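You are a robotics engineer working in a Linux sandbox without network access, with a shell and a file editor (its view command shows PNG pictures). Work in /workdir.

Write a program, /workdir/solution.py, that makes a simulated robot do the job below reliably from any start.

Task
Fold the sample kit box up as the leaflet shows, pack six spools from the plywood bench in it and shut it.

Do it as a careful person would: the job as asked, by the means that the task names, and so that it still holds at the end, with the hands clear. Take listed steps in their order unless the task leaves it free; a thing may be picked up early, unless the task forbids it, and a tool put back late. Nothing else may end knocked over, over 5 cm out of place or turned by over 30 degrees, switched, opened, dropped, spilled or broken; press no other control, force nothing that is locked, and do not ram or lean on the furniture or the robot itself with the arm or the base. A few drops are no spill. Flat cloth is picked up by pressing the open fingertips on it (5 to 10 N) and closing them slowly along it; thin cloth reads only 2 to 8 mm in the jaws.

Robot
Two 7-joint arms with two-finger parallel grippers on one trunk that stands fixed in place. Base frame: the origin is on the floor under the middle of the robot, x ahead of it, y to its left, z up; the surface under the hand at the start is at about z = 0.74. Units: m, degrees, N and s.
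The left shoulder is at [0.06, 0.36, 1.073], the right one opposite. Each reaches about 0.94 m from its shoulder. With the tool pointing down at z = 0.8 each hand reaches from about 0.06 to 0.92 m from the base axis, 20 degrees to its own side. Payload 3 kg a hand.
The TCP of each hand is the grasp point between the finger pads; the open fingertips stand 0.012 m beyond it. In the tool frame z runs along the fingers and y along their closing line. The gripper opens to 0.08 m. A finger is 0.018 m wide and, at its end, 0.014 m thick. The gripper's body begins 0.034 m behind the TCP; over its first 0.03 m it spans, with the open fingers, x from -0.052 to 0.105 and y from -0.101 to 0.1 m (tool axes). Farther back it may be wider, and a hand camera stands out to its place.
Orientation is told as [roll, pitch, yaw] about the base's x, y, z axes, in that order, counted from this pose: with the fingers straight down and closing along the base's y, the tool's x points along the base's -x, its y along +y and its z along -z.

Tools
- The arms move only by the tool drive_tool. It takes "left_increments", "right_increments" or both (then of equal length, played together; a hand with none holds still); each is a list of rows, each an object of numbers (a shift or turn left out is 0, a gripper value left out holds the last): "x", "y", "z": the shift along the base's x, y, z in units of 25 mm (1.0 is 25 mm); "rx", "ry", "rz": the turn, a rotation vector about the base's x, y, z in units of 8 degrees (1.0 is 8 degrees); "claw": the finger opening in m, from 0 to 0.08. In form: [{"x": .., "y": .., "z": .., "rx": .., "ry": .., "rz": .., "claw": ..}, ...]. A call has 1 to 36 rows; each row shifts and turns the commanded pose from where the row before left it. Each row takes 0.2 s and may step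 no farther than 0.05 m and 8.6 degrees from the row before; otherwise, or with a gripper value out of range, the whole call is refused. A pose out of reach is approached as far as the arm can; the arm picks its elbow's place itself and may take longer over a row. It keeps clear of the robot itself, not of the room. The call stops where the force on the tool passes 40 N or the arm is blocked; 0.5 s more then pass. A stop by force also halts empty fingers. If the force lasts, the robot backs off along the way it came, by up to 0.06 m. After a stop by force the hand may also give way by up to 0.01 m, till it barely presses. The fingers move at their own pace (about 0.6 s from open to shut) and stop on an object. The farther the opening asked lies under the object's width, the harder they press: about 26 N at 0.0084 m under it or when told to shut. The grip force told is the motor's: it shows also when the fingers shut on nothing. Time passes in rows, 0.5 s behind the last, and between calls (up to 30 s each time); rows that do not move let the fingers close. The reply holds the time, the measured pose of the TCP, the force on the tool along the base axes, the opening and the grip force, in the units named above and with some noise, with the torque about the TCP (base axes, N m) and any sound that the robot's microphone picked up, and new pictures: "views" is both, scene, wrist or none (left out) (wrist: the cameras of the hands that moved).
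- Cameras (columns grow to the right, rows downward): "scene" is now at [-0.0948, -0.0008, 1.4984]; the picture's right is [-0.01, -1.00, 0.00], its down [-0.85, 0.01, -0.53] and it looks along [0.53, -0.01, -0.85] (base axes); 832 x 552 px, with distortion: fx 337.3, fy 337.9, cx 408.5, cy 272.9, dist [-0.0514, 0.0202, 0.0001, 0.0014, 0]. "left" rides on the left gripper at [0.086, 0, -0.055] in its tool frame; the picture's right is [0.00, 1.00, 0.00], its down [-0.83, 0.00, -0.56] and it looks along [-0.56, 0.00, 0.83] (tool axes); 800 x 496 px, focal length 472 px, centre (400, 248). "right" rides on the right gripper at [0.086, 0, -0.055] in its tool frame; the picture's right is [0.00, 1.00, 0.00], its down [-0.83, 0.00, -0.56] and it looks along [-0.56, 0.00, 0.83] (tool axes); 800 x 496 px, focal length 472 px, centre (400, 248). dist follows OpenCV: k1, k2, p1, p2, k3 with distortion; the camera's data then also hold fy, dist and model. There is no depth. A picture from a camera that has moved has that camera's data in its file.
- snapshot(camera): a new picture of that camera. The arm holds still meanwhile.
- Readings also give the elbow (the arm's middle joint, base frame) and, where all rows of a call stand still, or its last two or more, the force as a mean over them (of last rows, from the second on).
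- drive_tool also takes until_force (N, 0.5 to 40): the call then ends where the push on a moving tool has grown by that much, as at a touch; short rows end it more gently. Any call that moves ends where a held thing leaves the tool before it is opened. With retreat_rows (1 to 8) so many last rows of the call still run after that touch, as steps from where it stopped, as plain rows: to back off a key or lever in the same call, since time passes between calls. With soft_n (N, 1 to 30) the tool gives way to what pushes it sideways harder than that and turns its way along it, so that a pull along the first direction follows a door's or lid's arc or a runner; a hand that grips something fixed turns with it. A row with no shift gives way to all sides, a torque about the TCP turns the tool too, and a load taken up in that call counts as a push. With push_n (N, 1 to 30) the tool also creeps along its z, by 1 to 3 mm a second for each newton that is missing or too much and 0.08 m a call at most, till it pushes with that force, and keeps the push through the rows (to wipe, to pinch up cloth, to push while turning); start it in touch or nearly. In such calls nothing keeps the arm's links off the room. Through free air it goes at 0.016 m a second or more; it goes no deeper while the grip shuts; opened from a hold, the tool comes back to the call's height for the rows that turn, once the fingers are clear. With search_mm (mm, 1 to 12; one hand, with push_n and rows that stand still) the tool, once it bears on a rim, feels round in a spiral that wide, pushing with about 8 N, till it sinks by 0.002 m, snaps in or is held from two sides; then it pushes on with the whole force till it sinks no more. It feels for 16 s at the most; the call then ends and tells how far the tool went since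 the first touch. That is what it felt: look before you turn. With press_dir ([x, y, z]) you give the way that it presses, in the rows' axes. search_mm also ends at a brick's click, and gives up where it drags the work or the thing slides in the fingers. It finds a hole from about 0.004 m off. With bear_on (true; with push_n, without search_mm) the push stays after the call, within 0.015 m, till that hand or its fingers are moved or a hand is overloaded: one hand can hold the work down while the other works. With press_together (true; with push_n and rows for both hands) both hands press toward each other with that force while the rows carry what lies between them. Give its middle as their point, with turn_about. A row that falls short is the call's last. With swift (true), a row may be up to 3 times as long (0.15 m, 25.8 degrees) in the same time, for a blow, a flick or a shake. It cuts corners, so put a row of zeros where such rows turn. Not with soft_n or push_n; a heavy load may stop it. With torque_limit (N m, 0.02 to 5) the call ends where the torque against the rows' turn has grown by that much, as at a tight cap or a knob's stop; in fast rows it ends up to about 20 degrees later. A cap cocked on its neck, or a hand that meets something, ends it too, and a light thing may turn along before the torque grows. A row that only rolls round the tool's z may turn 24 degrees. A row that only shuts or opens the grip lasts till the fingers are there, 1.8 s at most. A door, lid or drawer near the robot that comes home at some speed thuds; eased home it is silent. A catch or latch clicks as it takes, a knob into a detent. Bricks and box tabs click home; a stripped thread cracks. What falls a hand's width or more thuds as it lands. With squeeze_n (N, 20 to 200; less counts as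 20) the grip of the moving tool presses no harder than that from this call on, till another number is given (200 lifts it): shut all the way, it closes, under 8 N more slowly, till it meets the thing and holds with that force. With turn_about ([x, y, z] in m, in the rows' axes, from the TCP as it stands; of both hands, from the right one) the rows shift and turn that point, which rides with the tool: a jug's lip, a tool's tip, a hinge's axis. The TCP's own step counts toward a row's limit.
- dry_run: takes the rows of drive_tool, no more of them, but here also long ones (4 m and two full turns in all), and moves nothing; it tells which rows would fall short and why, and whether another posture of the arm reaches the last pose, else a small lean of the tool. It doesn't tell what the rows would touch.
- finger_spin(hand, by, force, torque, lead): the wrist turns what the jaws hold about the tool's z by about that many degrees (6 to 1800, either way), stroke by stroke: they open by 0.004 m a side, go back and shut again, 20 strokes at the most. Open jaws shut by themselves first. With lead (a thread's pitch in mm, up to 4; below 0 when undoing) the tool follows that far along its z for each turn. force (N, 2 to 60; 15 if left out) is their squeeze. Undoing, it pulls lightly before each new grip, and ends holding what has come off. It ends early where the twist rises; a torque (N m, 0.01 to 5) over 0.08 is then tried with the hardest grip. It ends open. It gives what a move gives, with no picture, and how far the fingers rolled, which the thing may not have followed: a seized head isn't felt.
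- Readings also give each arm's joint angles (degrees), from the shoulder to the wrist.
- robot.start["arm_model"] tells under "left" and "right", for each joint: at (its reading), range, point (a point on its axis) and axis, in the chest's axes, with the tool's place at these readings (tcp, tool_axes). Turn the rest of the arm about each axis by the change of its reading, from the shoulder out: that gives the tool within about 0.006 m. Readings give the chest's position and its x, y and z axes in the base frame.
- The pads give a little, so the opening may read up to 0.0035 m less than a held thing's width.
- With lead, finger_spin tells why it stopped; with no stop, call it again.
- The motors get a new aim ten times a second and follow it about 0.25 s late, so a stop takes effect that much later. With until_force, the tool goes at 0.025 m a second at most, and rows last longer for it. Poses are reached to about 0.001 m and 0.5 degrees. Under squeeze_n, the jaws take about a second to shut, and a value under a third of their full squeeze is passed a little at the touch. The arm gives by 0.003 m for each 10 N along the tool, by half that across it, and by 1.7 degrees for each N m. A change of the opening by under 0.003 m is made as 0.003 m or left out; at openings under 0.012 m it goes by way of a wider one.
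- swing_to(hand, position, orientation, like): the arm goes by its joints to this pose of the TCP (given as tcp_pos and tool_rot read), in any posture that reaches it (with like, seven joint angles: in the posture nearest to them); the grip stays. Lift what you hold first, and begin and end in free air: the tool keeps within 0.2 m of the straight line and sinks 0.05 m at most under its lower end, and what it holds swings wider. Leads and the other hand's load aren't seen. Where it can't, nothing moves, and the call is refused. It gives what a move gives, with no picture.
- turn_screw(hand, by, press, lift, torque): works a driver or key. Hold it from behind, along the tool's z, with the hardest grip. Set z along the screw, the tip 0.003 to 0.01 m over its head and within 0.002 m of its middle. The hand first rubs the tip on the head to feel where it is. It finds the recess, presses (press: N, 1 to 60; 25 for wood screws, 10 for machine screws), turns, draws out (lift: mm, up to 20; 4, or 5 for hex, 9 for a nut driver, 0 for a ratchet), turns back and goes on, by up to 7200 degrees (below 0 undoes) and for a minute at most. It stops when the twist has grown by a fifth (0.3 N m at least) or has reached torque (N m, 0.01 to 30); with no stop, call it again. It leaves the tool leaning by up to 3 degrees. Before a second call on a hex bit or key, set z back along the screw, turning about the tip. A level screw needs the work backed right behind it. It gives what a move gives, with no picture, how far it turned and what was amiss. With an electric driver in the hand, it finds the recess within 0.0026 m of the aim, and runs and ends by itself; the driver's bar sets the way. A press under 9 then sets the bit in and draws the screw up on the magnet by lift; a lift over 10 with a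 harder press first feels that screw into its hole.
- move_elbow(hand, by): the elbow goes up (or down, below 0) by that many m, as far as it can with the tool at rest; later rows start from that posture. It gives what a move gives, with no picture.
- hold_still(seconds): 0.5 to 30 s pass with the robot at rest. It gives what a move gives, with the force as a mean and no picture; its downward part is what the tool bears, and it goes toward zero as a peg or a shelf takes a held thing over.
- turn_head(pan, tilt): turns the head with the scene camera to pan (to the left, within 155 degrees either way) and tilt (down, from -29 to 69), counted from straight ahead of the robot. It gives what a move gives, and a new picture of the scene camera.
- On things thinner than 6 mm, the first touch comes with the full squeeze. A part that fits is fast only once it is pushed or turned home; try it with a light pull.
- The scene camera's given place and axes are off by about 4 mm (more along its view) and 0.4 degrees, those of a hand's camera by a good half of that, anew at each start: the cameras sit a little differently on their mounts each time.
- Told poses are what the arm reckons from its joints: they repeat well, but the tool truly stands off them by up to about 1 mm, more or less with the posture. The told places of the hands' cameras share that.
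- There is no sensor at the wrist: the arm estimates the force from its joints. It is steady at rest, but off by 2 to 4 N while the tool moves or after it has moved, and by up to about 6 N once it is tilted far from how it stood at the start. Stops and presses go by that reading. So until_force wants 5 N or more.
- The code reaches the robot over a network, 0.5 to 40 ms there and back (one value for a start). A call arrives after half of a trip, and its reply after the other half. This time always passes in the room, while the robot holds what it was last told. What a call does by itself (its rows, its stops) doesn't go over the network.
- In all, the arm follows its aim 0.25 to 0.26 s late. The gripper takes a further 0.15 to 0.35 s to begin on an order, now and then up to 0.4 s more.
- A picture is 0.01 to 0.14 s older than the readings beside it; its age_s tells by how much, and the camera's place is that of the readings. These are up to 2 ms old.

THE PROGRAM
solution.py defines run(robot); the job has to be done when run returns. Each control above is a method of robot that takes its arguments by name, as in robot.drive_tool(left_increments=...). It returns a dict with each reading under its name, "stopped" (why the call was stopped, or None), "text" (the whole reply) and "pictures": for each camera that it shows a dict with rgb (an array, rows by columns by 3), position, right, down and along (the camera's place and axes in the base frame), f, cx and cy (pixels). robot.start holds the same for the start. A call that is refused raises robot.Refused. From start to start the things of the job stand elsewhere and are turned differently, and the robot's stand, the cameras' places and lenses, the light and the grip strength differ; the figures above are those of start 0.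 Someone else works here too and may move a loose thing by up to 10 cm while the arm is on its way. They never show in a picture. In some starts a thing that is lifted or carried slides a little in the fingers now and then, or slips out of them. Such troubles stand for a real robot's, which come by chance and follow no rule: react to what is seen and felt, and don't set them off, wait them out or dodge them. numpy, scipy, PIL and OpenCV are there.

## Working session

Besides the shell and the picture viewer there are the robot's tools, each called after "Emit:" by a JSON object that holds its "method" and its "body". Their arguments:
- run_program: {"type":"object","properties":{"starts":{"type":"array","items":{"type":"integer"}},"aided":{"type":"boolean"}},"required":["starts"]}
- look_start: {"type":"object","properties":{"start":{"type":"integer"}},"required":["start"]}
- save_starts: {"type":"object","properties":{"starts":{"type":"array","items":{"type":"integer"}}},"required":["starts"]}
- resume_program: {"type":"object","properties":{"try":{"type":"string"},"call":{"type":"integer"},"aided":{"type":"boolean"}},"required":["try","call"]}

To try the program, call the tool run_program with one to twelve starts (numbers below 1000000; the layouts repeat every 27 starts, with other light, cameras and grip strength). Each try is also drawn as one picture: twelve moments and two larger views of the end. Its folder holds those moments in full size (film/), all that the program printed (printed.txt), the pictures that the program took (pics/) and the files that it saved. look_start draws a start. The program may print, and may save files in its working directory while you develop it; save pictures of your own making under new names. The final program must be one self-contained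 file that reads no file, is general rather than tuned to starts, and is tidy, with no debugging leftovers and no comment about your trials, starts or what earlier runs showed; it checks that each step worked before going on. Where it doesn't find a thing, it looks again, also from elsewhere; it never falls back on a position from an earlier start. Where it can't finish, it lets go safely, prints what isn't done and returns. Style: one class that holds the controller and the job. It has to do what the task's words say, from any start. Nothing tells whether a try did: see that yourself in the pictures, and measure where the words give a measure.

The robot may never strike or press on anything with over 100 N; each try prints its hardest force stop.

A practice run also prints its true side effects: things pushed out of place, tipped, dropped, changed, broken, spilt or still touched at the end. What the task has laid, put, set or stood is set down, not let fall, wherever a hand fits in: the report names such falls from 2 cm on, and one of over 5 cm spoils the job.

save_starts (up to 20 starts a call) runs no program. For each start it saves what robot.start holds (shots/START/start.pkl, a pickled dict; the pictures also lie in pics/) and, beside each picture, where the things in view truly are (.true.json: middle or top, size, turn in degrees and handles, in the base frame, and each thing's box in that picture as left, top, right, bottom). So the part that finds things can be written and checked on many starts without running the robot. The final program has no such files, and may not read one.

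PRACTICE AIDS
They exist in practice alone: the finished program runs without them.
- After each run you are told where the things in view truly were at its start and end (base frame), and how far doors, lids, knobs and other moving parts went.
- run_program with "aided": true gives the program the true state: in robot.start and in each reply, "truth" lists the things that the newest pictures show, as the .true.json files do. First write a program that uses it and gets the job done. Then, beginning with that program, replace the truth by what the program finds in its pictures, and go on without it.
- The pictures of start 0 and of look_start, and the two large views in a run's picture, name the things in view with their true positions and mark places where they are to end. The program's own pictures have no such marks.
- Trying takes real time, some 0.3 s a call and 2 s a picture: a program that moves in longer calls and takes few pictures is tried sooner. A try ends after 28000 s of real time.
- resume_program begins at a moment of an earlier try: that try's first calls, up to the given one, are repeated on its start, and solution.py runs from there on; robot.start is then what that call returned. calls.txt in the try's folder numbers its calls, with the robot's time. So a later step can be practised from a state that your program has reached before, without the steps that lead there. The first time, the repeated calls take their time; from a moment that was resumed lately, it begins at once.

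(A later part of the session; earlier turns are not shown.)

```bash
cd /workdir && cat src/1_geo.py src/2_see.py
```

```text
"""Folds the sample kit box as its leaflet shows, packs six spools in it and shuts it.

Lengths are in mm and angles in degrees. Moves are given in the box frame: its origin lies on
the bench under the middle of the box's floor, u runs toward the lid, v to the left and z up.
The box's place and the angle of every crease are measured by fitting a hinged model of the
blank to the camera pictures. Folded card springs back, so each crease is bent past its goal.
"""
import re
from collections import namedtuple
from itertools import islice, product, takewhile

import cv2
import numpy as np
from scipy.spatial.transform import Rotation

X, Y, Z = np.eye(3)
HANDS = ("left", "right")
OTHER = {"left": "right", "right": "left"}
SIGN = {"left": 1, "right": -1}
DOWN = np.diag([-1.0, 1.0, -1.0])   # tool axes with the fingers down, closing along y
TIP = 12.0                          # fingertips beyond the TCP
FINGER = 14.0                       # thickness of a fingertip
HALF = 1.35                         # half the card's thickness
SPOOL_RADIUS, SPOOL_HEIGHT = 22.0, 24.0
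BENCH = 740.0                       # its height, until it has been felt
TEAL = np.array([45, 95, 92])       # the card's print in white light

# A hand's aim: the point between its fingertips, its axes, its opening, its travel per row.
Pose = namedtuple("Pose", "tip axes claw step", defaults=(None, None))


class Stopped(Exception):
    """A move or a check within a step went wrong; the step may be tried again."""


class Failed(Exception):
    """The job cannot be finished."""


# ---------------------------------------------------------------- geometry

def sin(angle):
    return np.sin(np.radians(angle))


def cos(angle):
    return np.cos(np.radians(angle))


def unit(angle):
    return np.array([cos(angle), sin(angle)])


def norm(vectors):
    return np.linalg.norm(vectors, axis=-1)


def turn(axis, angle):
    """Rotation matrices about unit axes; both arguments may be stacks."""
    skew = np.cross(np.eye(3), np.asarray(axis)[..., None, :])
    angle = np.asarray(angle, float)[..., None, None]
    return np.eye(3) + sin(angle) * skew + (1 - cos(angle)) * (skew @ skew)


def turn_between(start, end):
    """The rotation vector that takes one set of axes to another."""
    return Rotation.from_matrix(end @ start.T).as_rotvec(degrees=True)


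def turned(vector):
    return Rotation.from_rotvec(vector, degrees=True).as_matrix()


def level_grid(centre, half_size, grain):
    """A level rectangle of points about centre."""
    xs, ys = (np.arange(-half, half + grain, grain) for half in half_size)
    return centre + xs[:, None, None] * X + ys[:, None] * Y


# ---------------------------------------------------------------- the blank

def blank_panels():
    """Each panel's parent, a point and the axis of its crease, and its outline when flat."""
    def strip(u0, v0, u1, v1):
        return [(u0, -v0), (u0, v0), (u1, v1), (u1, -v1)]

    panels = {
        "floor": (None, (0, 0), Z, strip(-71.5, 94, 71.5, 94)),
        "front wall": ("floor", (-71.5, 0), Y, strip(-71.5, 94.2, -114.7, 94.2)),
        "wall top": ("front wall", (-114.7, 0), Y, strip(-114.7, 91, -121.2, 91)),
        "inner wall": ("wall top", (-121.2, 0), Y, strip(-121.2, 91, -162.7, 88.5)),
        "back wall": ("floor", (71.5, 0), -Y, strip(71.5, 94.2, 114.7, 94.2)),
        "lid": ("back wall", (114.7, 0), -Y, strip(114.7, 89.6, 247.7, 89.6)),
        "flap": ("lid", (247.7, 0), -Y, strip(247.7, 85.2, 282.7, 73.6)),
    }
    for hand, s in SIGN.items():
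        side = [(-68.3, 94), (68.3, 94), (68.3, 137.4), (-68.3, 137.4)]
        wing = [(120.2, 89.6), (120.7, 96.6), (126.7, 104.6), (138.7, 114.6), (157.7, 125),
                (228.3, 125), (241.7, 89.6)]
        panels[f"{hand} side"] = ("floor", (0, s * 94), s * X, np.multiply(side, (1, s)))
        panels[f"{hand} wing"] = ("lid", (0, s * 89.6), s * X, np.multiply(wing, (1, s)))
        for end, e, far in (("front", -1, 124.7), ("back", 1, 118.3)):
            ear = [(68.3, 97.5), (far, 97.5), (far, 125), (far - 20, 135.5), (68.3, 135.5)]
            panels[f"{hand} {end} ear"] = (f"{hand} side", (e * 68.3, 0), -e * Y,
                                           np.multiply(ear, (e, s)))
    return panels


PANELS = blank_panels()
NAMES = list(PANELS)
PARENTS = [NAMES.index(panel[0]) if panel[0] else -1 for panel in PANELS.values()]
HINGES = np.array([(*panel[1], 0.0) for panel in PANELS.values()])
AXES = np.array([panel[2] for panel in PANELS.values()])
# A box state is x, y, z and then one angle a panel; the floor's angle is the box's heading.
SLOT = {name: 3 + i for i, name in enumerate(NAMES)}


def blank_tables(corners=7, spacing=4.0):
    """Arrays that describe the panels as convex slabs, and points along their edges."""
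    outlines, planes, printed, samples = [], [], [], []
    carried = np.eye(len(NAMES), dtype=bool)
    for i, panel in enumerate(PANELS.values()):
        if i:
            carried[i] |= carried[PARENTS[i]]
        outline = np.c_[np.array(panel[3], float), np.zeros(len(panel[3]))]
        creases = [j for j in range(1, len(NAMES)) if i in (j, PARENTS[j])]
        bounds, teal = [(*Z, HALF), (*-Z, HALF)], [True, True]
        for a, b in zip(outline, np.roll(outline, -1, 0)):
            along = (b - a) / norm(b - a)
            out = np.cross(along, Z)
            out *= np.sign(out @ (a - outline.mean(0)))
            bounds.append((*out, out @ a))
            teal.append(any(norm(np.cross([a, b] - HINGES[j], AXES[j])).max() < 0.1
                            for j in creases))
            count = max(1, int(norm(b - a) / spacing))
            samples += [(*(a + (b - a) * (k + 0.5) / count + face * Z), *along, i)
                        for k in range(count) for face in (HALF, -HALF)]
        spare = corners - len(outline)
        outlines.append(np.r_[outline, outline[[-1] * spare]])
        planes.append(bounds + bounds[-1:] * spare)
        printed.append(teal + teal[-1:] * spare)
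    samples = np.array(samples)
    samples = samples[(samples[:, 0] > -162) | (abs(abs(samples[:, 1]) - 52) > 21)]  # the tabs
    return (np.array(outlines), np.array(planes), np.array(printed), carried,
            samples[:, :3], samples[:, 3:6], samples[:, 6].astype(int))


OUTLINES, PLANES, PRINTED, CARRIED_BY, EDGE_POINTS, EDGE_WAYS, EDGE_PANELS = blank_tables()


def panel_frames(state):
    """For each panel, the rotation and shift from the flat blank to the base frame."""
    turns = turn(AXES, state[3:])
    shifts = HINGES - np.einsum("nij,nj->ni", turns, HINGES)
    shifts[0] = state[:3] + HALF * Z
    for i in range(1, len(NAMES)):
        shifts[i] = shifts[PARENTS[i]] + turns[PARENTS[i]] @ shifts[i]
        turns[i] = turns[PARENTS[i]] @ turns[i]
    return turns, shifts


def edge_points(state, shrink=1.0):
    """Points along the panels' edges in the base frame, or drawn in toward the panels' middles."""
    turns, shifts = panel_frames(state)
    points = shrink * EDGE_POINTS + (1 - shrink) * OUTLINES.mean(1)[EDGE_PANELS]
    return np.einsum("nij,nj->ni", turns[EDGE_PANELS], points) + shifts[EDGE_PANELS]


# ---------------------------------------------------------------- pictures

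def tealness(colours):
    """By how much green and blue both outweigh red, as it is and as a share of the brightness."""
    contrast = np.minimum(colours[..., 1], colours[..., 2]) - colours[..., 0]
    return contrast, 2 * contrast / (colours.sum(-1) + 20)


def make_view(name, picture):
    """A picture with its camera's data. The card's print serves to take its colour cast out."""
    colours = cv2.GaussianBlur(picture["rgb"].astype(np.float32), (0, 0), 0.8)
    view = {"name": name, "colours": colours, "hidden": np.zeros(colours.shape[:2], np.float32),
            "told": (1000 * np.array(picture["position"]),
                     np.array([picture[axis] for axis in ("right", "down", "along")])),
            "focal": np.array([picture["f"], picture.get("fy", picture["f"])]),
            "centre": np.array([picture["cx"], picture["cy"]]),
            "dist": picture.get("dist")}
    mount(view, np.zeros(6))
    on_bench = sample(colours, project(view, level_grid((500, 0, BENCH), (280, 300), 6))[0])
    printed = on_bench[tealness(on_bench)[1] > 0.13]
    if len(printed) > 100:
        gains = TEAL / np.median(printed, 0)
        colours *= gains / gains[1]
    view["contrast"], view["teal"] = tealness(colours)
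    return view


def mount(view, error):
    """Corrects the camera's told place by its mounting error: a shift and a turn, in its axes."""
    position, axes = view["told"]
    view["position"] = position + error[:3] @ axes
    view["axes"] = turned(error[3:]).T @ axes


def project(view, points):
    """Pixels and depths of points in the base frame."""
    local = (points - view["position"]) @ view["axes"].T
    flat = local[..., :2] / np.maximum(local[..., 2:], 15)
    if view["dist"] is not None:
        k1, k2, p1, p2, k3 = view["dist"]
        x, y = flat[..., 0], flat[..., 1]
        r2 = np.minimum(x * x + y * y, 3)
        gain = 1 + r2 * (k1 + r2 * (k2 + r2 * k3))
        flat = np.stack([x * gain + 2 * p1 * x * y + p2 * (r2 + 2 * x * x),
                         y * gain + 2 * p2 * x * y + p1 * (r2 + 2 * y * y)], -1)
    return flat * view["focal"] + view["centre"], local[..., 2]


def sample(image, pixels, outside=0):
    """Values of an image at a two-dimensional array of pixels."""
    return cv2.remap(image, np.clip(pixels, -9, 9999).astype(np.float32), None, cv2.INTER_LINEAR,
                     borderMode=cv2.BORDER_CONSTANT, borderValue=(outside,) * 3)


def hide(view, balls, radii):
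    """Marks the pixels that these balls, which stand for the robot, may cover."""
    pixels, depths = project(view, balls)
    ranges = norm(balls - view["position"])
    for pixel, depth, distance, radius in zip(pixels, depths, ranges, radii):
        if depth > max(radius, 0.5 * distance):
            size = view["focal"][0] * radius * distance / depth ** 2
            cv2.circle(view["hidden"], tuple(pixel.astype(int).tolist()), int(size) + 2, 1.0, -1)


def overlap(views, state):
    """How well the box's outline in this state covers the teal pixels, in square mm."""
    turns, shifts = panel_frames(state)
    corners = OUTLINES @ turns.transpose(0, 2, 1) + shifts[:, None]
    total = 0.0
    for view in views:
        scale = 2 if view["name"] == "scene" else 4
        if "votes" not in view:
            votes = np.clip(8 * (view["teal"] - 0.15), -1, 1) * (1 - view["hidden"])
            view["votes"] = votes[::scale, ::scale] * (0.4 if view["name"] == "scene" else 1)
            view["area"] = (scale * max(norm(view["position"] - state[:3]), 250)
                            / view["focal"][0]) ** 2
        pixels, depths = project(view, corners)
        mask = np.zeros(view["votes"].shape, np.uint8)
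        for polygon in pixels[depths.max(1) > 15]:
            cv2.fillConvexPoly(mask, (polygon * 16 / scale).astype(np.int32), 1, shift=4)
        total += view["area"] * cv2.mean(view["votes"], mask)[0] * cv2.countNonZero(mask)
    return total


def search(views, state, creases):
    """Coarse fit of the box's place and of the named creases; gives the score and the state."""
    best = overlap(views, state)

    def improve(slot, values):
        nonlocal best, state
        before = best
        for value in values:
            trial = state.copy()
            trial[slot] = value
            score = overlap(views, trial)
            if score > best + 30:
                best, state = score, trial
        return best > before

    for step in (24, 12, 6, 3):
        for name in creases:
            angle = state[SLOT[name]]
            improve(SLOT[name], range(-20 * ("ear" in name), 101, 10) if step > 6
                    else (angle - step, angle + step))
        while any([improve(slot, (state[slot] - size, state[slot] + size))
                   for slot, size in ((0, step), (1, step), (3, step / 3))]):
            pass
    return best, state


def meets_teal(origin, rays, turns, shifts):
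    """Whether each ray first meets a printed face of the box, not a cut edge or nothing."""
    normals = PLANES[..., :3] @ turns.transpose(0, 2, 1)
    room = PLANES[..., 3] + np.einsum("nkj,nj->nk", normals, shifts - origin)
    slopes = (normals @ rays.T + 1e-9).astype(np.float32)
    ranges = room[..., None].astype(np.float32) / slopes
    entries = np.where(slopes < 0, ranges, -np.inf)
    entry = entries.max(1)
    entry[(entry < 0) | (entry > np.where(slopes > 0, ranges, np.inf).min(1))] = np.inf
    panel, ray = entry.argmin(0), np.arange(len(rays))
    return np.isfinite(entry[panel, ray]) & PRINTED[panel, entries[panel, :, ray].argmax(1)]


def teal_borders(view, state):
    """The edge points at which teal ends in this view, with the way out of the teal in pixels."""
    turns, shifts = panel_frames(state)
    points = edge_points(state)
    pixels, depths = project(view, points)
    chosen = np.flatnonzero((depths > 40) & (sample(view["hidden"], pixels[None], 1)[0] == 0))
    ways = np.einsum("nij,nj->ni", turns[EDGE_PANELS[chosen]], EDGE_WAYS[chosen])
    along = project(view, points[chosen] + ways)[0] - pixels[chosen]
    normals = along[:, ::-1] * (1, -1) / (norm(along)[:, None] + 1e-9)
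    rays = (points[chosen] - view["position"]) / depths[chosen, None]
    for offset in (0.15, 2.0):
        if not len(chosen):
            break
        aside = offset * (normals / view["focal"]) @ view["axes"][:2]
        inner, outer = meets_teal(view["position"], np.r_[rays - aside, rays + aside],
                                  turns, shifts).reshape(2, -1)
        keep = inner != outer if offset < 1 else inner & ~outer
        normals = np.where(inner[:, None], normals, -normals)
        chosen, normals, rays = chosen[keep], normals[keep], rays[keep]
    return chosen, normals


def border_errors(view, state, reach):
    """How far the picture's teal borders lie from the model's, looking up to reach mm away.

    Gives the errors in mm (nan where none is found), their derivatives by the state and by the
    camera's mounting error, and each point's panel and pixel size.
    """
    chosen, normals = teal_borders(view, state)
    if not len(chosen):
        return None
    points, panels = edge_points(state)[chosen], EDGE_PANELS[chosen]
    pixels, depths = project(view, points)
    size = depths / view["focal"][0]
    limit = np.clip(reach / size, 2, 40)
    steps = np.arange(-int(limit.max()) - 3, int(limit.max()) + 4)
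    lines = pixels[:, None] + normals[:, None] * steps[:, None]
    contrast, teal = sample(view["contrast"], lines), sample(view["teal"], lines)
    fall = contrast[:, :-2] - contrast[:, 2:]
    before, peak, after = fall[:, :-2], fall[:, 1:-1], fall[:, 2:]
    found = ((peak > before) & (peak >= after) & (peak > 8) & (teal[:, :-4] > 0.15)
             & (teal[:, 4:] < 0.1) & (sample(view["hidden"], lines, 1)[:, 4:] == 0))
    offsets = steps[2:-2] + 0.5 * (after - before) / np.maximum(2 * peak - before - after, 1e-6)
    offsets = np.where(found & (abs(offsets) < limit[:, None]), offsets, np.inf)
    errors = offsets[np.arange(len(points)), abs(offsets).argmin(1)] * size

    slope = np.stack([((project(view, points + 0.1 * axis)[0] - pixels) * normals).sum(1)
                      for axis in np.eye(3)], 1) * 10 * size[:, None]
    turns, shifts = panel_frames(state)
    axes = np.einsum("nij,nj->ni", turns, AXES)
    hinges = np.einsum("nij,nj->ni", turns, HINGES) + shifts
    swept = np.cross(points, slope) @ axes.T - slope @ np.cross(axes, hinges).T
    by_state = np.c_[slope, np.radians(swept) * CARRIED_BY[panels]]
    by_mount = -np.c_[slope @ view["axes"].T,
                      np.radians(np.cross(points - view["position"], slope)) @ view["axes"].T]
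    return np.where(np.isfinite(errors), errors, np.nan), by_state, by_mount, panels, size


def refine(views, state, spread, mounts, mount_spread):
    """Fits the box's state and the cameras' mounting errors to the teal borders.

    The spreads tell how far each value may be off. Gives the state, the mounting errors and,
    for each panel, how many of its border points the pictures should show and how many they do.
    """
    cameras = list(mounts)
    prior = np.r_[state, np.ravel([mounts[name] for name in cameras])]
    stiffness = np.r_[spread, np.ravel([mount_spread[name] for name in cameras])] ** -2.0
    values, n = prior.copy(), len(state)
    for reach in (12, 9, 6, 4, 2.5, 2.5):
        normal, pull = np.diag(stiffness), stiffness * (prior - values)
        expected, matched = np.zeros((2, len(NAMES)))
        for view in views:
            own = n + 6 * cameras.index(view["name"]) + np.arange(6)
            mount(view, values[own])
            borders = border_errors(view, values[:n], reach)
            if borders is None:
                continue
            errors, by_state, by_mount, panels, size = borders
            found = ~np.isnan(errors)
            errors = np.nan_to_num(errors)
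            noise = np.hypot(0.4, 0.4 * size)
            weights = found / (3 * noise) ** 2 / (1 + (errors / np.maximum(reach / 4, noise)) ** 2)
            slopes = np.zeros((len(errors), len(values)))
            slopes[:, :n], slopes[:, own] = by_state, by_mount
            normal += slopes.T @ (slopes * weights[:, None])
            pull += slopes.T @ (weights * errors)
            expected += np.bincount(panels, minlength=len(NAMES))
            matched += np.bincount(panels, found & (abs(errors) < 1 + size), len(NAMES))
        values += np.linalg.solve(normal, pull)
    return values[:n], dict(zip(cameras, values[n:].reshape(-1, 6))), expected, matched


def bench_edge(view, start, way, half_width):
    """The point at which the bench ends, going this way from start: the first long, sharp border."""
    along, aside = np.arange(0, 360, 2.0), np.linspace(-half_width, half_width, 60)
    grid = start + along[:, None, None] * way + aside[:, None] * np.cross(Z, way)
    shades = np.log(sample(view["colours"], project(view, grid)[0]) + 15)
    change = np.median(norm(shades[4:] - shades[:-4]), 1)
    return start + way * along[4 + np.argmax(change >= min(0.25, change.max()))]


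def spools_in(view, centre, half_size, grain, held=False):
    """Scores and places of upright spools whose tops lie level with centre, the best first.

    The picture is laid out flat at that height; a spool shows as a round rim about a dark hole.
    The rim of a held spool is hidden, so the hole alone counts.
    """
    grid = level_grid(centre, half_size, grain)
    pixels, depths = project(view, grid)
    seen = (sample(view["hidden"], pixels, 1) == 0) & (depths > 30)
    shades = np.log(sample(view["colours"], pixels) + 15)
    shades = cv2.GaussianBlur(shades, (0, 0), 0.6)
    dx, dy = np.gradient(shades, axis=(0, 1))
    blur = np.maximum(grain, depths / view["focal"][0])
    strength = (dx * dx + dy * dy).sum(2) + (0.07 * grain / blur) ** 2
    strength[cv2.erode(np.uint8(seen), np.ones((5, 5))) == 0] = np.inf
    even, odd = (dx * dx - dy * dy).sum(2) / strength, (2 * dx * dy).sum(2) / strength

    offsets = grain * np.arange(-int(26 / grain), int(26 / grain) + 1)
    radius, bearing = np.hypot(offsets[:, None], offsets), np.arctan2(offsets, offsets[:, None])

    def mean(image, weights, pattern=1):
        return cv2.filter2D(image.astype(np.float32), -1, weights * pattern / weights.sum())

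    def roundness(size):
        ring = np.exp(-0.5 * ((radius - size) / max(0.6, 0.5 * grain)) ** 2)
        return mean(even, ring, np.cos(2 * bearing)) + mean(odd, ring, np.sin(2 * bearing))

    shade = shades.mean(2)
    dark = mean(shade, abs(radius - 8) < 2) - mean(shade, radius < 3)
    score = np.minimum(roundness(4.3 if held else SPOOL_RADIUS), 2 * dark) + 0.3 * roundness(4.3)
    score[~seen] = 0
    found = []
    while score.max() > 0.55:
        i = np.unravel_index(score.argmax(), score.shape)
        found.append((float(score[i]), grid[i]))
        score[norm(grid - grid[i]) < 41] = 0
    return found
```

```bash
cd /workdir && cat src/3_arm.py src/4_ctl.py
```

```text
# ---------------------------------------------------------------- the arms

def make_arm(start, hand):
    """The arm's joints, in the base frame, at the readings that its model is told for."""
    model, chest = start["arm_model"][hand], np.array(start["chest axes"])
    origin = np.array(start["chest position"])
    axes = np.array(model["axis"]) @ chest
    limits = np.array(model["range"])
    limits[3, 0] = 30  # the elbow is straight a little below this
    return {"at": np.array(model["at"]), "limits": limits, "sign": SIGN[hand],
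            "points": 1000 * (origin + np.array(model["point"]) @ chest),
            "axes": axes / norm(axes)[:, None],
            "tcp": 1000 * (origin + np.array(model["tcp"]) @ chest),
            "tool": (np.array(model["tool_axes"]) @ chest).T}


def forward(arm, joints):
    """The TCP, the tool's axes, and the joints' points and axes for a stack of postures."""
    turns = turn(arm["axes"], joints - arm["at"])
    shifts = arm["points"][..., None] - turns @ arm["points"][..., None]
    for i in range(1, 7):
        shifts[:, i] = shifts[:, i - 1] + turns[:, i - 1] @ shifts[:, i]
        turns[:, i] = turns[:, i - 1] @ turns[:, i]
    return (turns[:, 6] @ arm["tcp"] + shifts[:, 6, :, 0], turns[:, 6] @ arm["tool"],
            (turns @ arm["points"][..., None] + shifts)[..., 0],
            (turns @ arm["axes"][..., None])[..., 0])


def follow(arm, joints, tcp, axes, rounds=2):
    """The postures after reaching a pose by the least joint motion, as the arm itself does."""
    for _ in range(rounds):
        now, tool, points, ways = forward(arm, joints)
        jacobian = np.concatenate([np.cross(ways, now[:, None] - points) / 1000, ways], 2)
        error = np.c_[(tcp - now) / 1000, 0.5 * np.cross(tool, axes, axisa=-2, axisb=-2).sum(1)]
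        square = jacobian.transpose(0, 2, 1) @ jacobian + 1e-4 * np.eye(6)
        change = np.degrees(jacobian @ np.linalg.solve(square, error[..., None]))[..., 0]
        joints = joints + change / np.maximum(1, norm(change) / 40)[:, None]
    return joints


def postures_for(arm, tcp, axes, count=160):
    """A spread of postures that reach this pose."""
    scatter = np.random.default_rng(0).uniform(-1, 1, (count, 7))
    seeds = (0, 0, 0, 130, 0, 60, -45) + scatter * (130, 70, 130, 30, 90, 40, 160)
    joints = follow(arm, seeds, tcp, axes, 20)
    middle, half = arm["limits"].mean(1), np.ptp(arm["limits"], axis=1) / 2
    joints = (joints - middle + 180) % 360 - 180 + middle
    now, tool = forward(arm, joints)[:2]
    good = (norm(now - tcp) < 1) & (abs(tool - axes).max((1, 2)) < 0.01)
    return joints[good & (abs(joints - middle) < half).all(1)]


# The links as capsules: mount, two shoulder parts, upper arm, elbow, two forearm parts, three
# wrist parts, the hand and its camera.
RADII = np.array([65, 60, 60, 60, 60, 58, 36, 50, 48, 46, 32, 20])


def capsules(arm, joints):
    """The two ends of each link's capsule, for a stack of postures."""
    tcp, tool, points, ways = forward(arm, joints)
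    shoulder, elbow, wrist = points[:, 1], points[:, 3], points[:, 4]
    x, y, z = tool.transpose(2, 0, 1)

    def along(axis, way):
        return axis * np.sign((axis * way).sum(1))[:, None]

    upper, fore = along(ways[:, 2], elbow - shoulder), along(ways[:, 4], wrist - elbow)
    bulge = -arm["sign"] * ways[:, 5]
    flange = tcp - z * ((tcp - wrist) * z).sum(1)[:, None]
    return np.array([
        (shoulder - 300 * Z, shoulder - 150 * Z), (shoulder - 150 * Z, shoulder),
        (shoulder - 65 * ways[:, 1], shoulder + 65 * ways[:, 1]),
        (shoulder + 50 * upper, shoulder + 250 * upper),
        (elbow - 60 * ways[:, 3], elbow + 60 * ways[:, 3]),
        (wrist - 330 * fore, wrist - 210 * fore),
        (wrist - 200 * fore + 60 * bulge, wrist + 90 * bulge),
        (wrist + 60 * bulge, wrist + 70 * bulge), (wrist + 20 * bulge, wrist - 20 * bulge),
        (flange - 45 * z, flange + 90 * z), (tcp - 72 * z - 72 * y, tcp - 72 * z + 72 * y),
        (tcp - 62 * z - 35 * x, tcp - 60 * z + 88 * x)]).transpose(2, 0, 1, 3)


def gaps(first, second, first_links, second_links):
    """The distances between the chosen capsules of two stacks, each against each."""
    a, b = first[..., first_links, None, :, :], second[..., None, second_links, :, :]
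    da, db, apart = a[..., 1, :] - a[..., 0, :], b[..., 1, :] - b[..., 0, :], a[..., 0, :] - b[..., 0, :]
    aa, bb, ab, ar, br = (np.einsum("...i,...i", p, q) for p, q in
                          ((da, da), (db, db), (da, db), (da, apart), (db, apart)))
    s = np.clip((ab * br - ar * bb) / (aa * bb - ab * ab + 1e-6), 0, 1)
    t = np.clip((ab * s + br) / bb, 0, 1)
    s = np.clip((ab * t - ar) / aa, 0, 1)
    distances = norm(apart + da * s[..., None] - db * t[..., None])
    return distances - RADII[first_links, None] - RADII[second_links]


def hand_room(pose, points):
    """How far the hand in this pose stays from the points; its body is given 6 mm more."""
    local = (points - pose.tip) @ pose.axes
    local = np.c_[local[:, 0], abs(local[:, 1]), -local[:, 2]]
    jaw = pose.claw / 2
    parts = np.array([
        [(-9, jaw, 0), (9, jaw + 14, 17)], [(-10, jaw, 17), (10, jaw + 17, 23)],
        [(-10, jaw, 23), (10, jaw + 21, 29)], [(-11, jaw, 29), (11, jaw + 26, 46)],
        [(-37, 0, 42), (37, 107, 300)], [(-58, 0, 49), (111, 26, 300)]])
    outside = np.maximum(parts[:, None, 0] - local, local - parts[:, None, 1])
    return (norm(np.maximum(outside, 0)) + np.minimum(outside.max(2), 0)).min()


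# ---------------------------------------------------------------- ways to hold a hand

def upright(heading, lean=0, axis=X):
    """Fingers down, turned about z, then leant about an axis of the box frame."""
    return turn(axis, lean) @ turn(Z, heading) @ DOWN


def pitched(heading, lean):
    """Fingers down, leant about their closing line so that the camera rises, then turned about z."""
    return turn(Z, heading) @ upright(0, lean, Y)


def across(hand, lean=10):
    """Fingers down and closing along u, the camera on the hand's own side, leaning outward."""
    return upright(-90 * SIGN[hand], -lean * SIGN[hand])


def fork(hand, tilt=85, heading=0):
    """Fingers pointing inward from the hand's own side and closing along u, the camera on top."""
    return turn(Z, heading * SIGN[hand]) @ upright(90 * SIGN[hand], -tilt * SIGN[hand])


def front_point(wall, top, inner, along, off=HALF):
    """u and z of a point on the outer face of the inner wall, for the three creases' angles."""
    point = np.array([-71.5, HALF])
    for length, angle in ((43.2, wall), (6.5, wall + top), (along, wall + top + inner)):
        point = point + length * unit(180 - angle)
    return point + off * unit(270 - angle)


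def lid_point(wall, lid, along, off=0):
    """u and z of a point along the lid and off its inner side, for the two creases' angles."""
    return (np.array([71.5, HALF]) + 43.2 * unit(wall) + along * unit(wall + lid)
            + off * unit(wall + lid + 90))


def behind_lid(hand, wall, out, claw=0):
    """The fork with both fingers behind the lid's wing, for this angle of the back wall."""
    u, z = lid_point(wall, np.interp(wall, (30, 90), (5, 8)), np.interp(wall, (30, 90), (78, 52)),
                     -HALF)
    axes = fork(hand, np.interp(wall, (40, 70), (72, 85)), np.interp(wall, (40, 80), (22, 0)))
    corner = (u, SIGN[hand] * out, z - np.interp(wall, (70, 90), (9, 0)))
    return Pose(corner - SIGN[hand] * (FINGER + claw / 2) * axes[:, 1], axes, claw)


def astride_lid(hand, slope, out, claw=80):
    """The open fork with its rear finger behind the lid and the other clear of a folded wing."""
    roll = np.interp(slope, (50, 78), (22, 0))
    u, z = (lid_point(slope, 0, 108, -HALF) + claw / 2 * unit(180 - roll)
            - np.interp(slope, (70, 86), (9, 0)) * unit(90 - roll))
    return Pose((u, SIGN[hand] * out, z), turn(Y, roll) @ fork(hand), claw)


def shifted(pose, u=0, v=0, z=0, **changes):
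    return pose._replace(tip=np.add(pose.tip, (u, v, z)), **changes)


def pressing(pose, depth):
    """The way down to a pose at which the fingers touch, and on by a depth that sets the force."""
    return [shifted(pose, z=62), shifted(pose, z=7, step=20), shifted(pose, step=1.5),
            shifted(pose, z=-depth, step=2)]


# ---------------------------------------------------------------- the job

CAMERAS = ("scene", "left", "right")
MOUNT_SPREAD = {"scene": np.array([4, 4, 6, 0.45, 0.45, 0.45]),
                **{hand: np.repeat([2.5, 0.25], 3) for hand in HANDS}}
FRONT = ("front wall", "wall top", "inner wall")
GRIP_DEPTH = 13.0   # how far below its top the fingertips take a spool
CARRY_HEIGHT = 49.0  # of a carried spool's foot, just over the box's walls
PLACES = [(u, v) for u in (27, -23) for v in (52, -52, 0)]   # for the spools, in the box frame


class BoxPacker:
    """Holds the robot, what is known of the box and the spools, and the steps of the job."""

    def __init__(self, robot):
        self.robot = robot
        self.reading = robot.start
        self.arms = {hand: make_arm(robot.start, hand) for hand in HANDS}
        self.aims = {hand: self.measured(hand) for hand in HANDS}
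        self.mounts = {name: np.zeros(6) for name in CAMERAS}
        self.box = np.r_[450.0, 0.0, BENCH, np.zeros(len(NAMES))]
        self.views = []
        self.spools = []         # base-frame places of the tops of the spools seen last
        self.fetched = self.box[:3]   # where the spool stood that a hand last went for
        self.parks = {}          # where each hand's TCP waits between steps
        self.postures = {hand: self.joints(hand)[0] for hand in HANDS}   # chosen last for a step
        self.shunned = {hand: [] for hand in HANDS}   # postures that have failed in this step
        self.leaflet = np.inf    # x of the leaflet's foot
        self.rack = np.full(2, np.inf)   # x and y of the near corner of the rack left of the bench
        self.script = None       # the rows of a step, while it is only being rehearsed
        self.carrying = False
        self.clicks = 0          # of the front's tabs, heard since that wall was last down

    # ------------------------------------------------------------ frames and readings

    def measured(self, hand):
        angles = self.reading[f"{hand}_tool_rot"]
        return (1000 * np.array(self.reading[f"{hand}_tcp_pos"]),
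                Rotation.from_euler("xyz", angles, degrees=True).as_matrix() @ DOWN)

    def joints(self, hand):
        return np.array([self.reading[f"{hand}_joint angles"]], float)

    def opening(self, hand):
        return 1000 * self.reading[f"{hand}_opening"]

    def force(self, hand):
        return np.array(self.reading[f"{hand}_wrist_force"]) @ turn(Z, self.box[3])

    def angle(self, crease):
        return self.box[SLOT[crease]]

    def in_box(self, points):
        return (points - self.box[:3]) @ turn(Z, self.box[3])

    def in_base(self, pose):
        heading = turn(Z, self.box[3])
        axes = heading @ pose.axes
        return self.box[:3] + heading @ pose.tip - TIP * axes[:, 2], axes

    def here(self, hand):
        """The hand's pose in the box frame."""
        tcp, axes = self.measured(hand) if self.script is None else self.aims[hand]
        return Pose(self.in_box(tcp + TIP * axes[:, 2]),
                    turn(Z, -self.box[3]) @ self.aims[hand][1])

    def require(self, condition, trouble):
        if self.script is None and not condition:
            raise Stopped(trouble)

    # ------------------------------------------------------------ moving

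    def go(self, paths, step=30, hold=0, **options):
        """Takes each hand through its poses, all hands in time with each other."""
        goals = []
        for i in range(max(map(len, paths.values()))):
            poses = {hand: path[min(i, len(path) - 1)] for hand, path in paths.items()}
            goals.append(({hand: (*self.in_base(pose), pose.claw) for hand, pose in poses.items()},
                          min(pose.step or step for pose in poses.values())))
        self.travel(goals + goals[-1:] * hold, **options)

    def rows_to(self, goals):
        """Cuts the way through goals in the base frame, each with its step, into rows of aims."""
        rows, aims = [], dict(self.aims)
        for goal, step in goals:
            ways = {hand: (tcp - aims[hand][0], turn_between(aims[hand][1], axes))
                    for hand, (tcp, axes, _) in goal.items()}
            count = int(max(np.ceil(max(norm(shift) / step, norm(spin) / 8, 1) - 1e-6)
                            for shift, spin in ways.values()))
            rows += [{hand: (aims[hand][0] + shift * k / count,
                             turned(spin * k / count) @ aims[hand][1], goal[hand][2])
                      for hand, (shift, spin) in ways.items()} for k in range(1, count + 1)]
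            aims.update({hand: aim[:2] for hand, aim in goal.items()})
        return rows

    def travel(self, goals, **options):
        """Drives through the goals, or only records them while a step is being rehearsed."""
        if self.script is None:
            self.drive(self.rows_to(goals), **options)
            return
        for hand, (_, axes, _) in goals[0][0].items():
            if self.aims[hand] is None:
                self.aims[hand] = self.parks[hand], axes
                self.script.insert(0, {hand: (*self.aims[hand], None)})
        self.script += self.rows_to([(goal, 30) for goal, _ in goals])
        self.aims.update({hand: aim[:2] for hand, aim in goals[-1][0].items()})

    def drive(self, rows, jolts=False, **options):
        """Plays rows of aims.

        It goes on after a stop that is no mishap: card sliding out from between the fingers, a
        jolt on the hand that holds the box down or, with jolts, on one that is meant to touch.
        """
        resumed = 0
        while rows:
            batch = list(takewhile(lambda row: row.keys() == rows[0].keys(), rows[:36]))
            rows = rows[len(batch):]
            increments = {f"{hand}_increments": [] for hand in batch[0]}
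            for row in batch:
                for hand, (tcp, axes, claw) in row.items():
                    change = np.r_[(tcp - self.aims[hand][0]) / 25,
                                   turn_between(self.aims[hand][1], axes) / 8]
                    increment = dict(zip(("x", "y", "z", "rx", "ry", "rz"), change.tolist()))
                    if claw is not None:
                        increment["claw"] = float(np.clip(claw, 0, 80)) / 1000
                    increments[f"{hand}_increments"].append(increment)
                    self.aims[hand] = tcp, axes
            self.reading = self.robot.drive_tool(**increments, **options)
            self.clicks += self.reading.get("heard", "").count("click")
            why = self.reading["stopped"]
            if not why:
                self.heed_shortfalls()
                continue
            goal = {hand: (*aim, None) for hand, aim in self.aims.items()}
            self.aims = {hand: self.measured(hand) for hand in HANDS}
            slid_out = "left the tool" in why
            if "until_force" in options and not slid_out:
                return
            idle = {hand: goal[hand] for hand in HANDS if hand not in batch[0]}
            jolted = jolts or any(f"({hand} hand)" in why for hand in idle)
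            if not (slid_out or jolted) or self.carrying or resumed == 4 or "row " not in why:
                raise Stopped(why)
            resumed += 1
            done = int(why.split("row ")[1].split()[0])
            goal.update(batch[done - 1])
            if max(norm(goal[hand][0] - self.aims[hand][0]) for hand in HANDS) > 25:
                raise Stopped(why)
            back = [(idle, 2.5)] * bool(idle) + [(batch[done - 1], 0.8 if jolts else 2)]
            rows = self.rows_to(back) + batch[done:] + rows

    def heed_shortfalls(self):
        """Notes where a hand has fallen short of its rows; more than a little ends the step."""
        for line in self.reading["text"].splitlines():
            if "hand out of reach" in line:
                hand = line.split()[0]
                self.aims[hand] = self.measured(hand)
                misses = re.findall(r"short by ([\d.]+) m and ([\d.]+) deg", line)
                if not misses or (np.array(misses, float) > (0.008, 3)).any():
                    self.shunned[hand].append(self.postures[hand])
                    raise Stopped("a pose was out of reach")

    def wait(self, seconds):
        if self.script is None:
            self.reading = self.robot.hold_still(seconds=seconds)

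    def lifted(self, hand, height):
        """The way straight up from where the hand is."""
        pose = self.here(hand)
        return [shifted(pose, z=2), shifted(pose, z=height - pose.tip[2])]

    def park(self, hands=HANDS):
        away = [hand for hand in hands if norm(self.aims[hand][0] - self.parks[hand]) > 5]
        if away:
            goal = {hand: (self.parks[hand], self.aims[hand][1], None) for hand in away}
            self.travel([(goal, 45)])
        for hand in away:
            if self.script is None and norm(self.measured(hand)[0] - self.aims[hand][0]) > 3:
                self.aims[hand] = self.measured(hand)

    def withdraw(self, hand):
        """Sets down or lets go of what the hand holds, and draws its fingers back."""
        if self.carrying and 38 < self.opening(hand) < 47:
            pose = self.here(hand)
            self.go({hand: [shifted(pose, z=5 - pose.tip[2])]}, step=5, until_force=6)
        eased = shifted(self.here(hand), z=2)
        opened = eased._replace(claw=self.opening(hand) + 10)
        drawn = shifted(opened, *(-50 * eased.axes[:, 2]), step=8)
        self.go({hand: [eased] * 3 + [opened] * 4 + [drawn]})

    def back_off(self):
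        """Withdraws the hands that are at work, the higher one first, and parks them."""
        low = [hand for hand in HANDS if self.aims[hand][0][2] < self.box[2] + 225]
        moves = [(self.withdraw, hand) for hand in sorted(low, key=lambda h: -self.aims[h][0][2])]
        for move, hands in moves + [(self.park, HANDS), (self.park, HANDS[:1]), (self.park, HANDS[1:])]:
            try:
                move(hands)
            except Stopped as trouble:
                print(f"While backing off: {trouble}")
        self.carrying = False

    # ------------------------------------------------------------ choosing postures

    def margins(self, hand, joints):
        """For each posture, in mm, the least room to joint limits, own arm and surroundings."""
        arm = self.arms[hand]
        links = capsules(arm, joints)
        limit = np.minimum(joints - arm["limits"][:, 0], arm["limits"][:, 1] - joints).min(1)
        own = gaps(links, links, slice(6, None), slice(0, 3)).min((1, 2))
        bench = (links[:, 4:10, :, 2].min(2) - RADII[4:10]).min(1) - self.box[2] - SPOOL_HEIGHT
        ahead = links[:, 4:, :, [0, 2]] - (self.leaflet, self.box[2])
        slope = unit(70)
        leaflet = norm(ahead - np.clip(ahead @ slope, 0, 282)[..., None] * slope)
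        leaflet = np.where((ahead @ unit(-20) > 0) & (ahead @ slope < 282), -leaflet, leaflet)
        leaflet = (leaflet.min(2) - RADII[4:]).min(1)
        side = 750 - abs(links[:, 4, :, 1]).max(1) - RADII[4]
        shares = np.linspace(0, 1, 7)[:, None]
        short = self.rack - (1 - shares) * links[:, 3:, :1, :2] - shares * links[:, 3:, 1:, :2]
        rack = norm(np.maximum(short, 0)) + np.minimum(short.max(3), 0)
        rack = (rack.min(2) - RADII[3:]).min(1)
        return np.array([3 * (limit - 1), own - 38, bench + 10, leaflet + 5, side,
                         np.minimum(rack, 3 * rack) - 10]), links

    def rehearse(self, step, arguments):
        """The aims that a step would take each of its hands through, from their parks and back."""
        aims, self.aims, self.script = self.aims, dict.fromkeys(HANDS), []
        try:
            step(*arguments)
            hands = [hand for hand in HANDS if self.aims[hand] is not None]
            self.park(hands)
            rows, now = [], {}
            for row in self.script:
                now = {**now, **row}
                if len(now) == len(hands) and (not rows or any(
                        norm(now[hand][0] - rows[-1][hand][0]) > 10
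                        or abs(now[hand][1] - rows[-1][hand][1]).max() > 0.06 for hand in hands)):
                    rows.append(now)
            return {hand: [row[hand][:2] for row in rows] for hand in hands}
        finally:
            self.aims, self.script = aims, None

    def swing_merit(self, hand, start, end):
        """How much room a swing by the joints leaves, for stacks of postures at the park."""
        merits = []
        for share in (0.15, 0.35, 0.5, 0.65, 0.85):
            between = start + share * (end - start)
            stray = forward(self.arms[hand], between)[0] - self.parks[hand]
            merits += [self.margins(hand, between)[0].min(0) + 15, 150 - norm(stray), 55 + stray[:, 2]]
        return np.min(merits, 0)

    def routes_to(self, hand, postures):
        """Ways to swing to each posture in one, two and four legs: their merits and their stops."""
        arm, routes = self.arms[hand], []
        stops = np.array([self.joints(hand).repeat(len(postures), 0), postures])
        while True:
            legs = list(zip(stops, stops[1:]))
            routes.append((np.min([self.swing_merit(hand, *leg) for leg in legs], 0), stops[1:]))
            if len(legs) == 4:
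                return routes
            halfway = [(start + end) / 2 for start, end in legs]
            halfway = [follow(arm, q, self.parks[hand], forward(arm, q)[1], 6) for q in halfway]
            stops = np.insert(stops, range(1, len(stops)), halfway, 0)

    def options_for(self, hand, path, keep=18):
        """The best postures to start a path in: the postures, their merits and their links."""
        arm, now = self.arms[hand], self.joints(hand)
        starts = np.r_[follow(arm, now, *path[0], 20), postures_for(arm, *path[0])]
        merit = np.max([merit for merit, _ in self.routes_to(hand, starts)], 0).clip(max=25)
        for posture in self.shunned[hand]:
            merit -= 40 * (abs(starts - posture).max(1) < 20)
        joints, track = starts, []
        for tcp, axes in path:
            joints = follow(arm, joints, tcp, axes)
            margins, links = self.margins(hand, joints)
            merit = np.min([merit, *margins, 30 - 10 * norm(forward(arm, joints)[0] - tcp)], 0)
            track.append(links)
        chosen = []
        for i in np.argsort(-merit + 0.02 * abs(starts - now).max(1)):
            if (len(chosen) < keep and merit[i] > min(merit.max() - 10, 0)
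                    and all(abs(starts[i] - starts[j]).max() > 14 for j in chosen)):
                chosen.append(i)
        return starts[chosen], merit[chosen], np.array(track, np.float32)[:, chosen]

    def plan(self, paths):
        """The merit of the best pair of starting postures for these paths, and those postures."""
        found = {hand: self.options_for(hand, paths[hand]) if hand in paths else
                 (self.joints(hand), np.array([25.0]),
                  capsules(self.arms[hand], self.joints(hand))[None]) for hand in HANDS}
        (lefts, left_merit, left), (rights, right_merit, right) = found["left"], found["right"]
        between = gaps(left[:, :, None], right[:, None], slice(4, None), slice(4, None))
        between[..., -2:, -2:] = np.inf  # the steps themselves keep the two hands apart
        merit = np.minimum(np.minimum(left_merit[:, None], right_merit),
                           between.min((0, 3, 4)) - 25)
        effort = (abs(lefts - self.joints("left")).max(1)[:, None]
                  + abs(rights - self.joints("right")).max(1))
        i, j = np.unravel_index((merit - 0.02 * effort).argmax(), merit.shape)
        return merit[i, j], {"left": lefts[i], "right": rights[j]}

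    def perform(self, step, variants):
        """Does a step in the first of its variants that leaves the arms room, or else the best."""
        best = None
        for arguments in variants:
            paths = self.rehearse(step, arguments)
            merit, postures = self.plan(paths)
            if best is None or merit > best[0] + 2:
                best = merit, postures, paths, arguments
            if merit > 12:
                break
        self.require(best, "there is no room for the hand")
        _, self.postures, paths, arguments = best
        for hand, path in paths.items():
            posture = self.postures[hand]
            if abs(posture - self.joints(hand)).max() > 2:
                _, stops = max(self.routes_to(hand, posture[None]),
                               key=lambda route: min(route[0][0], 20))
                for stop in stops[:-1]:
                    self.swing(hand, self.parks[hand], forward(self.arms[hand], stop)[1][0], stop[0])
                self.swing(hand, *path[0], posture)
        step(*arguments)
        self.park()

    def swing(self, hand, tcp, axes, posture):
        angles = Rotation.from_matrix(axes @ DOWN).as_euler("xyz", degrees=True)
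        try:
            self.reading = self.robot.swing_to(hand=hand, position=(tcp / 1000).tolist(),
                                               orientation=angles.tolist(), like=posture.tolist())
        except self.robot.Refused as trouble:
            self.shunned[hand].append(self.postures[hand])
            raise Stopped(trouble) from trouble
        self.aims[hand] = self.measured(hand) if self.reading["stopped"] else (tcp, axes)
        self.require(not self.reading["stopped"], self.reading["stopped"])

    # ------------------------------------------------------------ looking

    def photograph(self, cameras=CAMERAS):
        """New views, with the pixels marked that the robot itself may cover."""
        views = []
        for name in cameras:
            views.append(make_view(name, self.robot.snapshot(camera=name)["pictures"][name]))
            mount(views[-1], self.mounts[name])
            for hand in HANDS:
                links = capsules(self.arms[hand], self.joints(hand))[0]
                seen = slice(7 if hand == name else None)  # no camera sees its own wrist
                for share in np.linspace(0, 1, 6):
                    hide(views[-1], share * links[seen, 0] + (1 - share) * links[seen, 1],
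                         RADII[seen] + 3)
                tcp, axes = self.measured(hand)
                fingers = [(0, s * (self.opening(hand) / 2 + aside), -back) for s in (1, -1)
                           for aside, back in ((7, -6), (8, 3), (14, 14), (16, 28))]
                hide(views[-1], tcp + fingers @ axes.T, (12, 13, 15, 17) * 2)
        return views

    def fit_box(self, views, guesses, creases=(), calibrate=False):
        """Fits the box and the named creases to the views; tells whether they bear a fit out.

        Each guess is tried as it is and then after a scan of the creases, until one fits well.
        """
        free = [SLOT[name] for name in creases]
        spread = np.r_[20, 20, 0.02, 10, np.full(len(NAMES) - 1, 0.05 if calibrate else 1.5)]
        spread[free] = 12
        slack = {name: MOUNT_SPREAD[name] * (1 if calibrate else 0.05) for name in CAMERAS}
        fits, panels = [], [NAMES.index(name) for name in creases]
        for scanned, guess in product([(), creases] if creases else [()], guesses):
            fits.append(refine(views, search(views, guess, scanned)[1], spread, self.mounts, slack))
            expected, matched = fits[-1][2:]
            if (matched.sum() > 0.8 * expected.sum()
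                    and (matched[panels] > 0.7 * expected[panels] + 8).all()):
                break
        fitted, mounts, expected, matched = max(fits, key=lambda fit: (2 * fit[3] - fit[2]).sum())
        if matched.sum() < max(60, 0.55 * expected.sum()):
            return False
        self.box[[0, 1, 3] + free] = fitted[[0, 1, 3] + free]
        if calibrate:
            self.mounts = mounts
        return True

    def look(self, hoped=None):
        """Measures the box's place, and the angles of the creases that hoped gives a guess for."""
        if self.script is not None:
            return
        if hoped and self.clicks >= 2:  # what the tabs lock needs no measuring
            self.box[[SLOT[name] for name in FRONT[1:]]] = 90
            hoped = {name: hoped[name] for name in hoped if name not in FRONT[1:]}
        guesses = [self.box.copy()]
        if hoped:
            guesses.insert(0, self.box.copy())
            guesses[0][[SLOT[name] for name in hoped]] = list(hoped.values())
        self.views = self.photograph()
        self.require(self.fit_box(self.views, guesses, list(hoped or ())),
                     "the pictures do not show the box as it should be")

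    def look_before_touching(self, hoped=None):
        before = self.box.copy()
        self.look(hoped)
        self.require(norm(self.box[:2] - before[:2]) < 20 and abs(self.box[3] - before[3]) < 6,
                     "the box has been moved")
```

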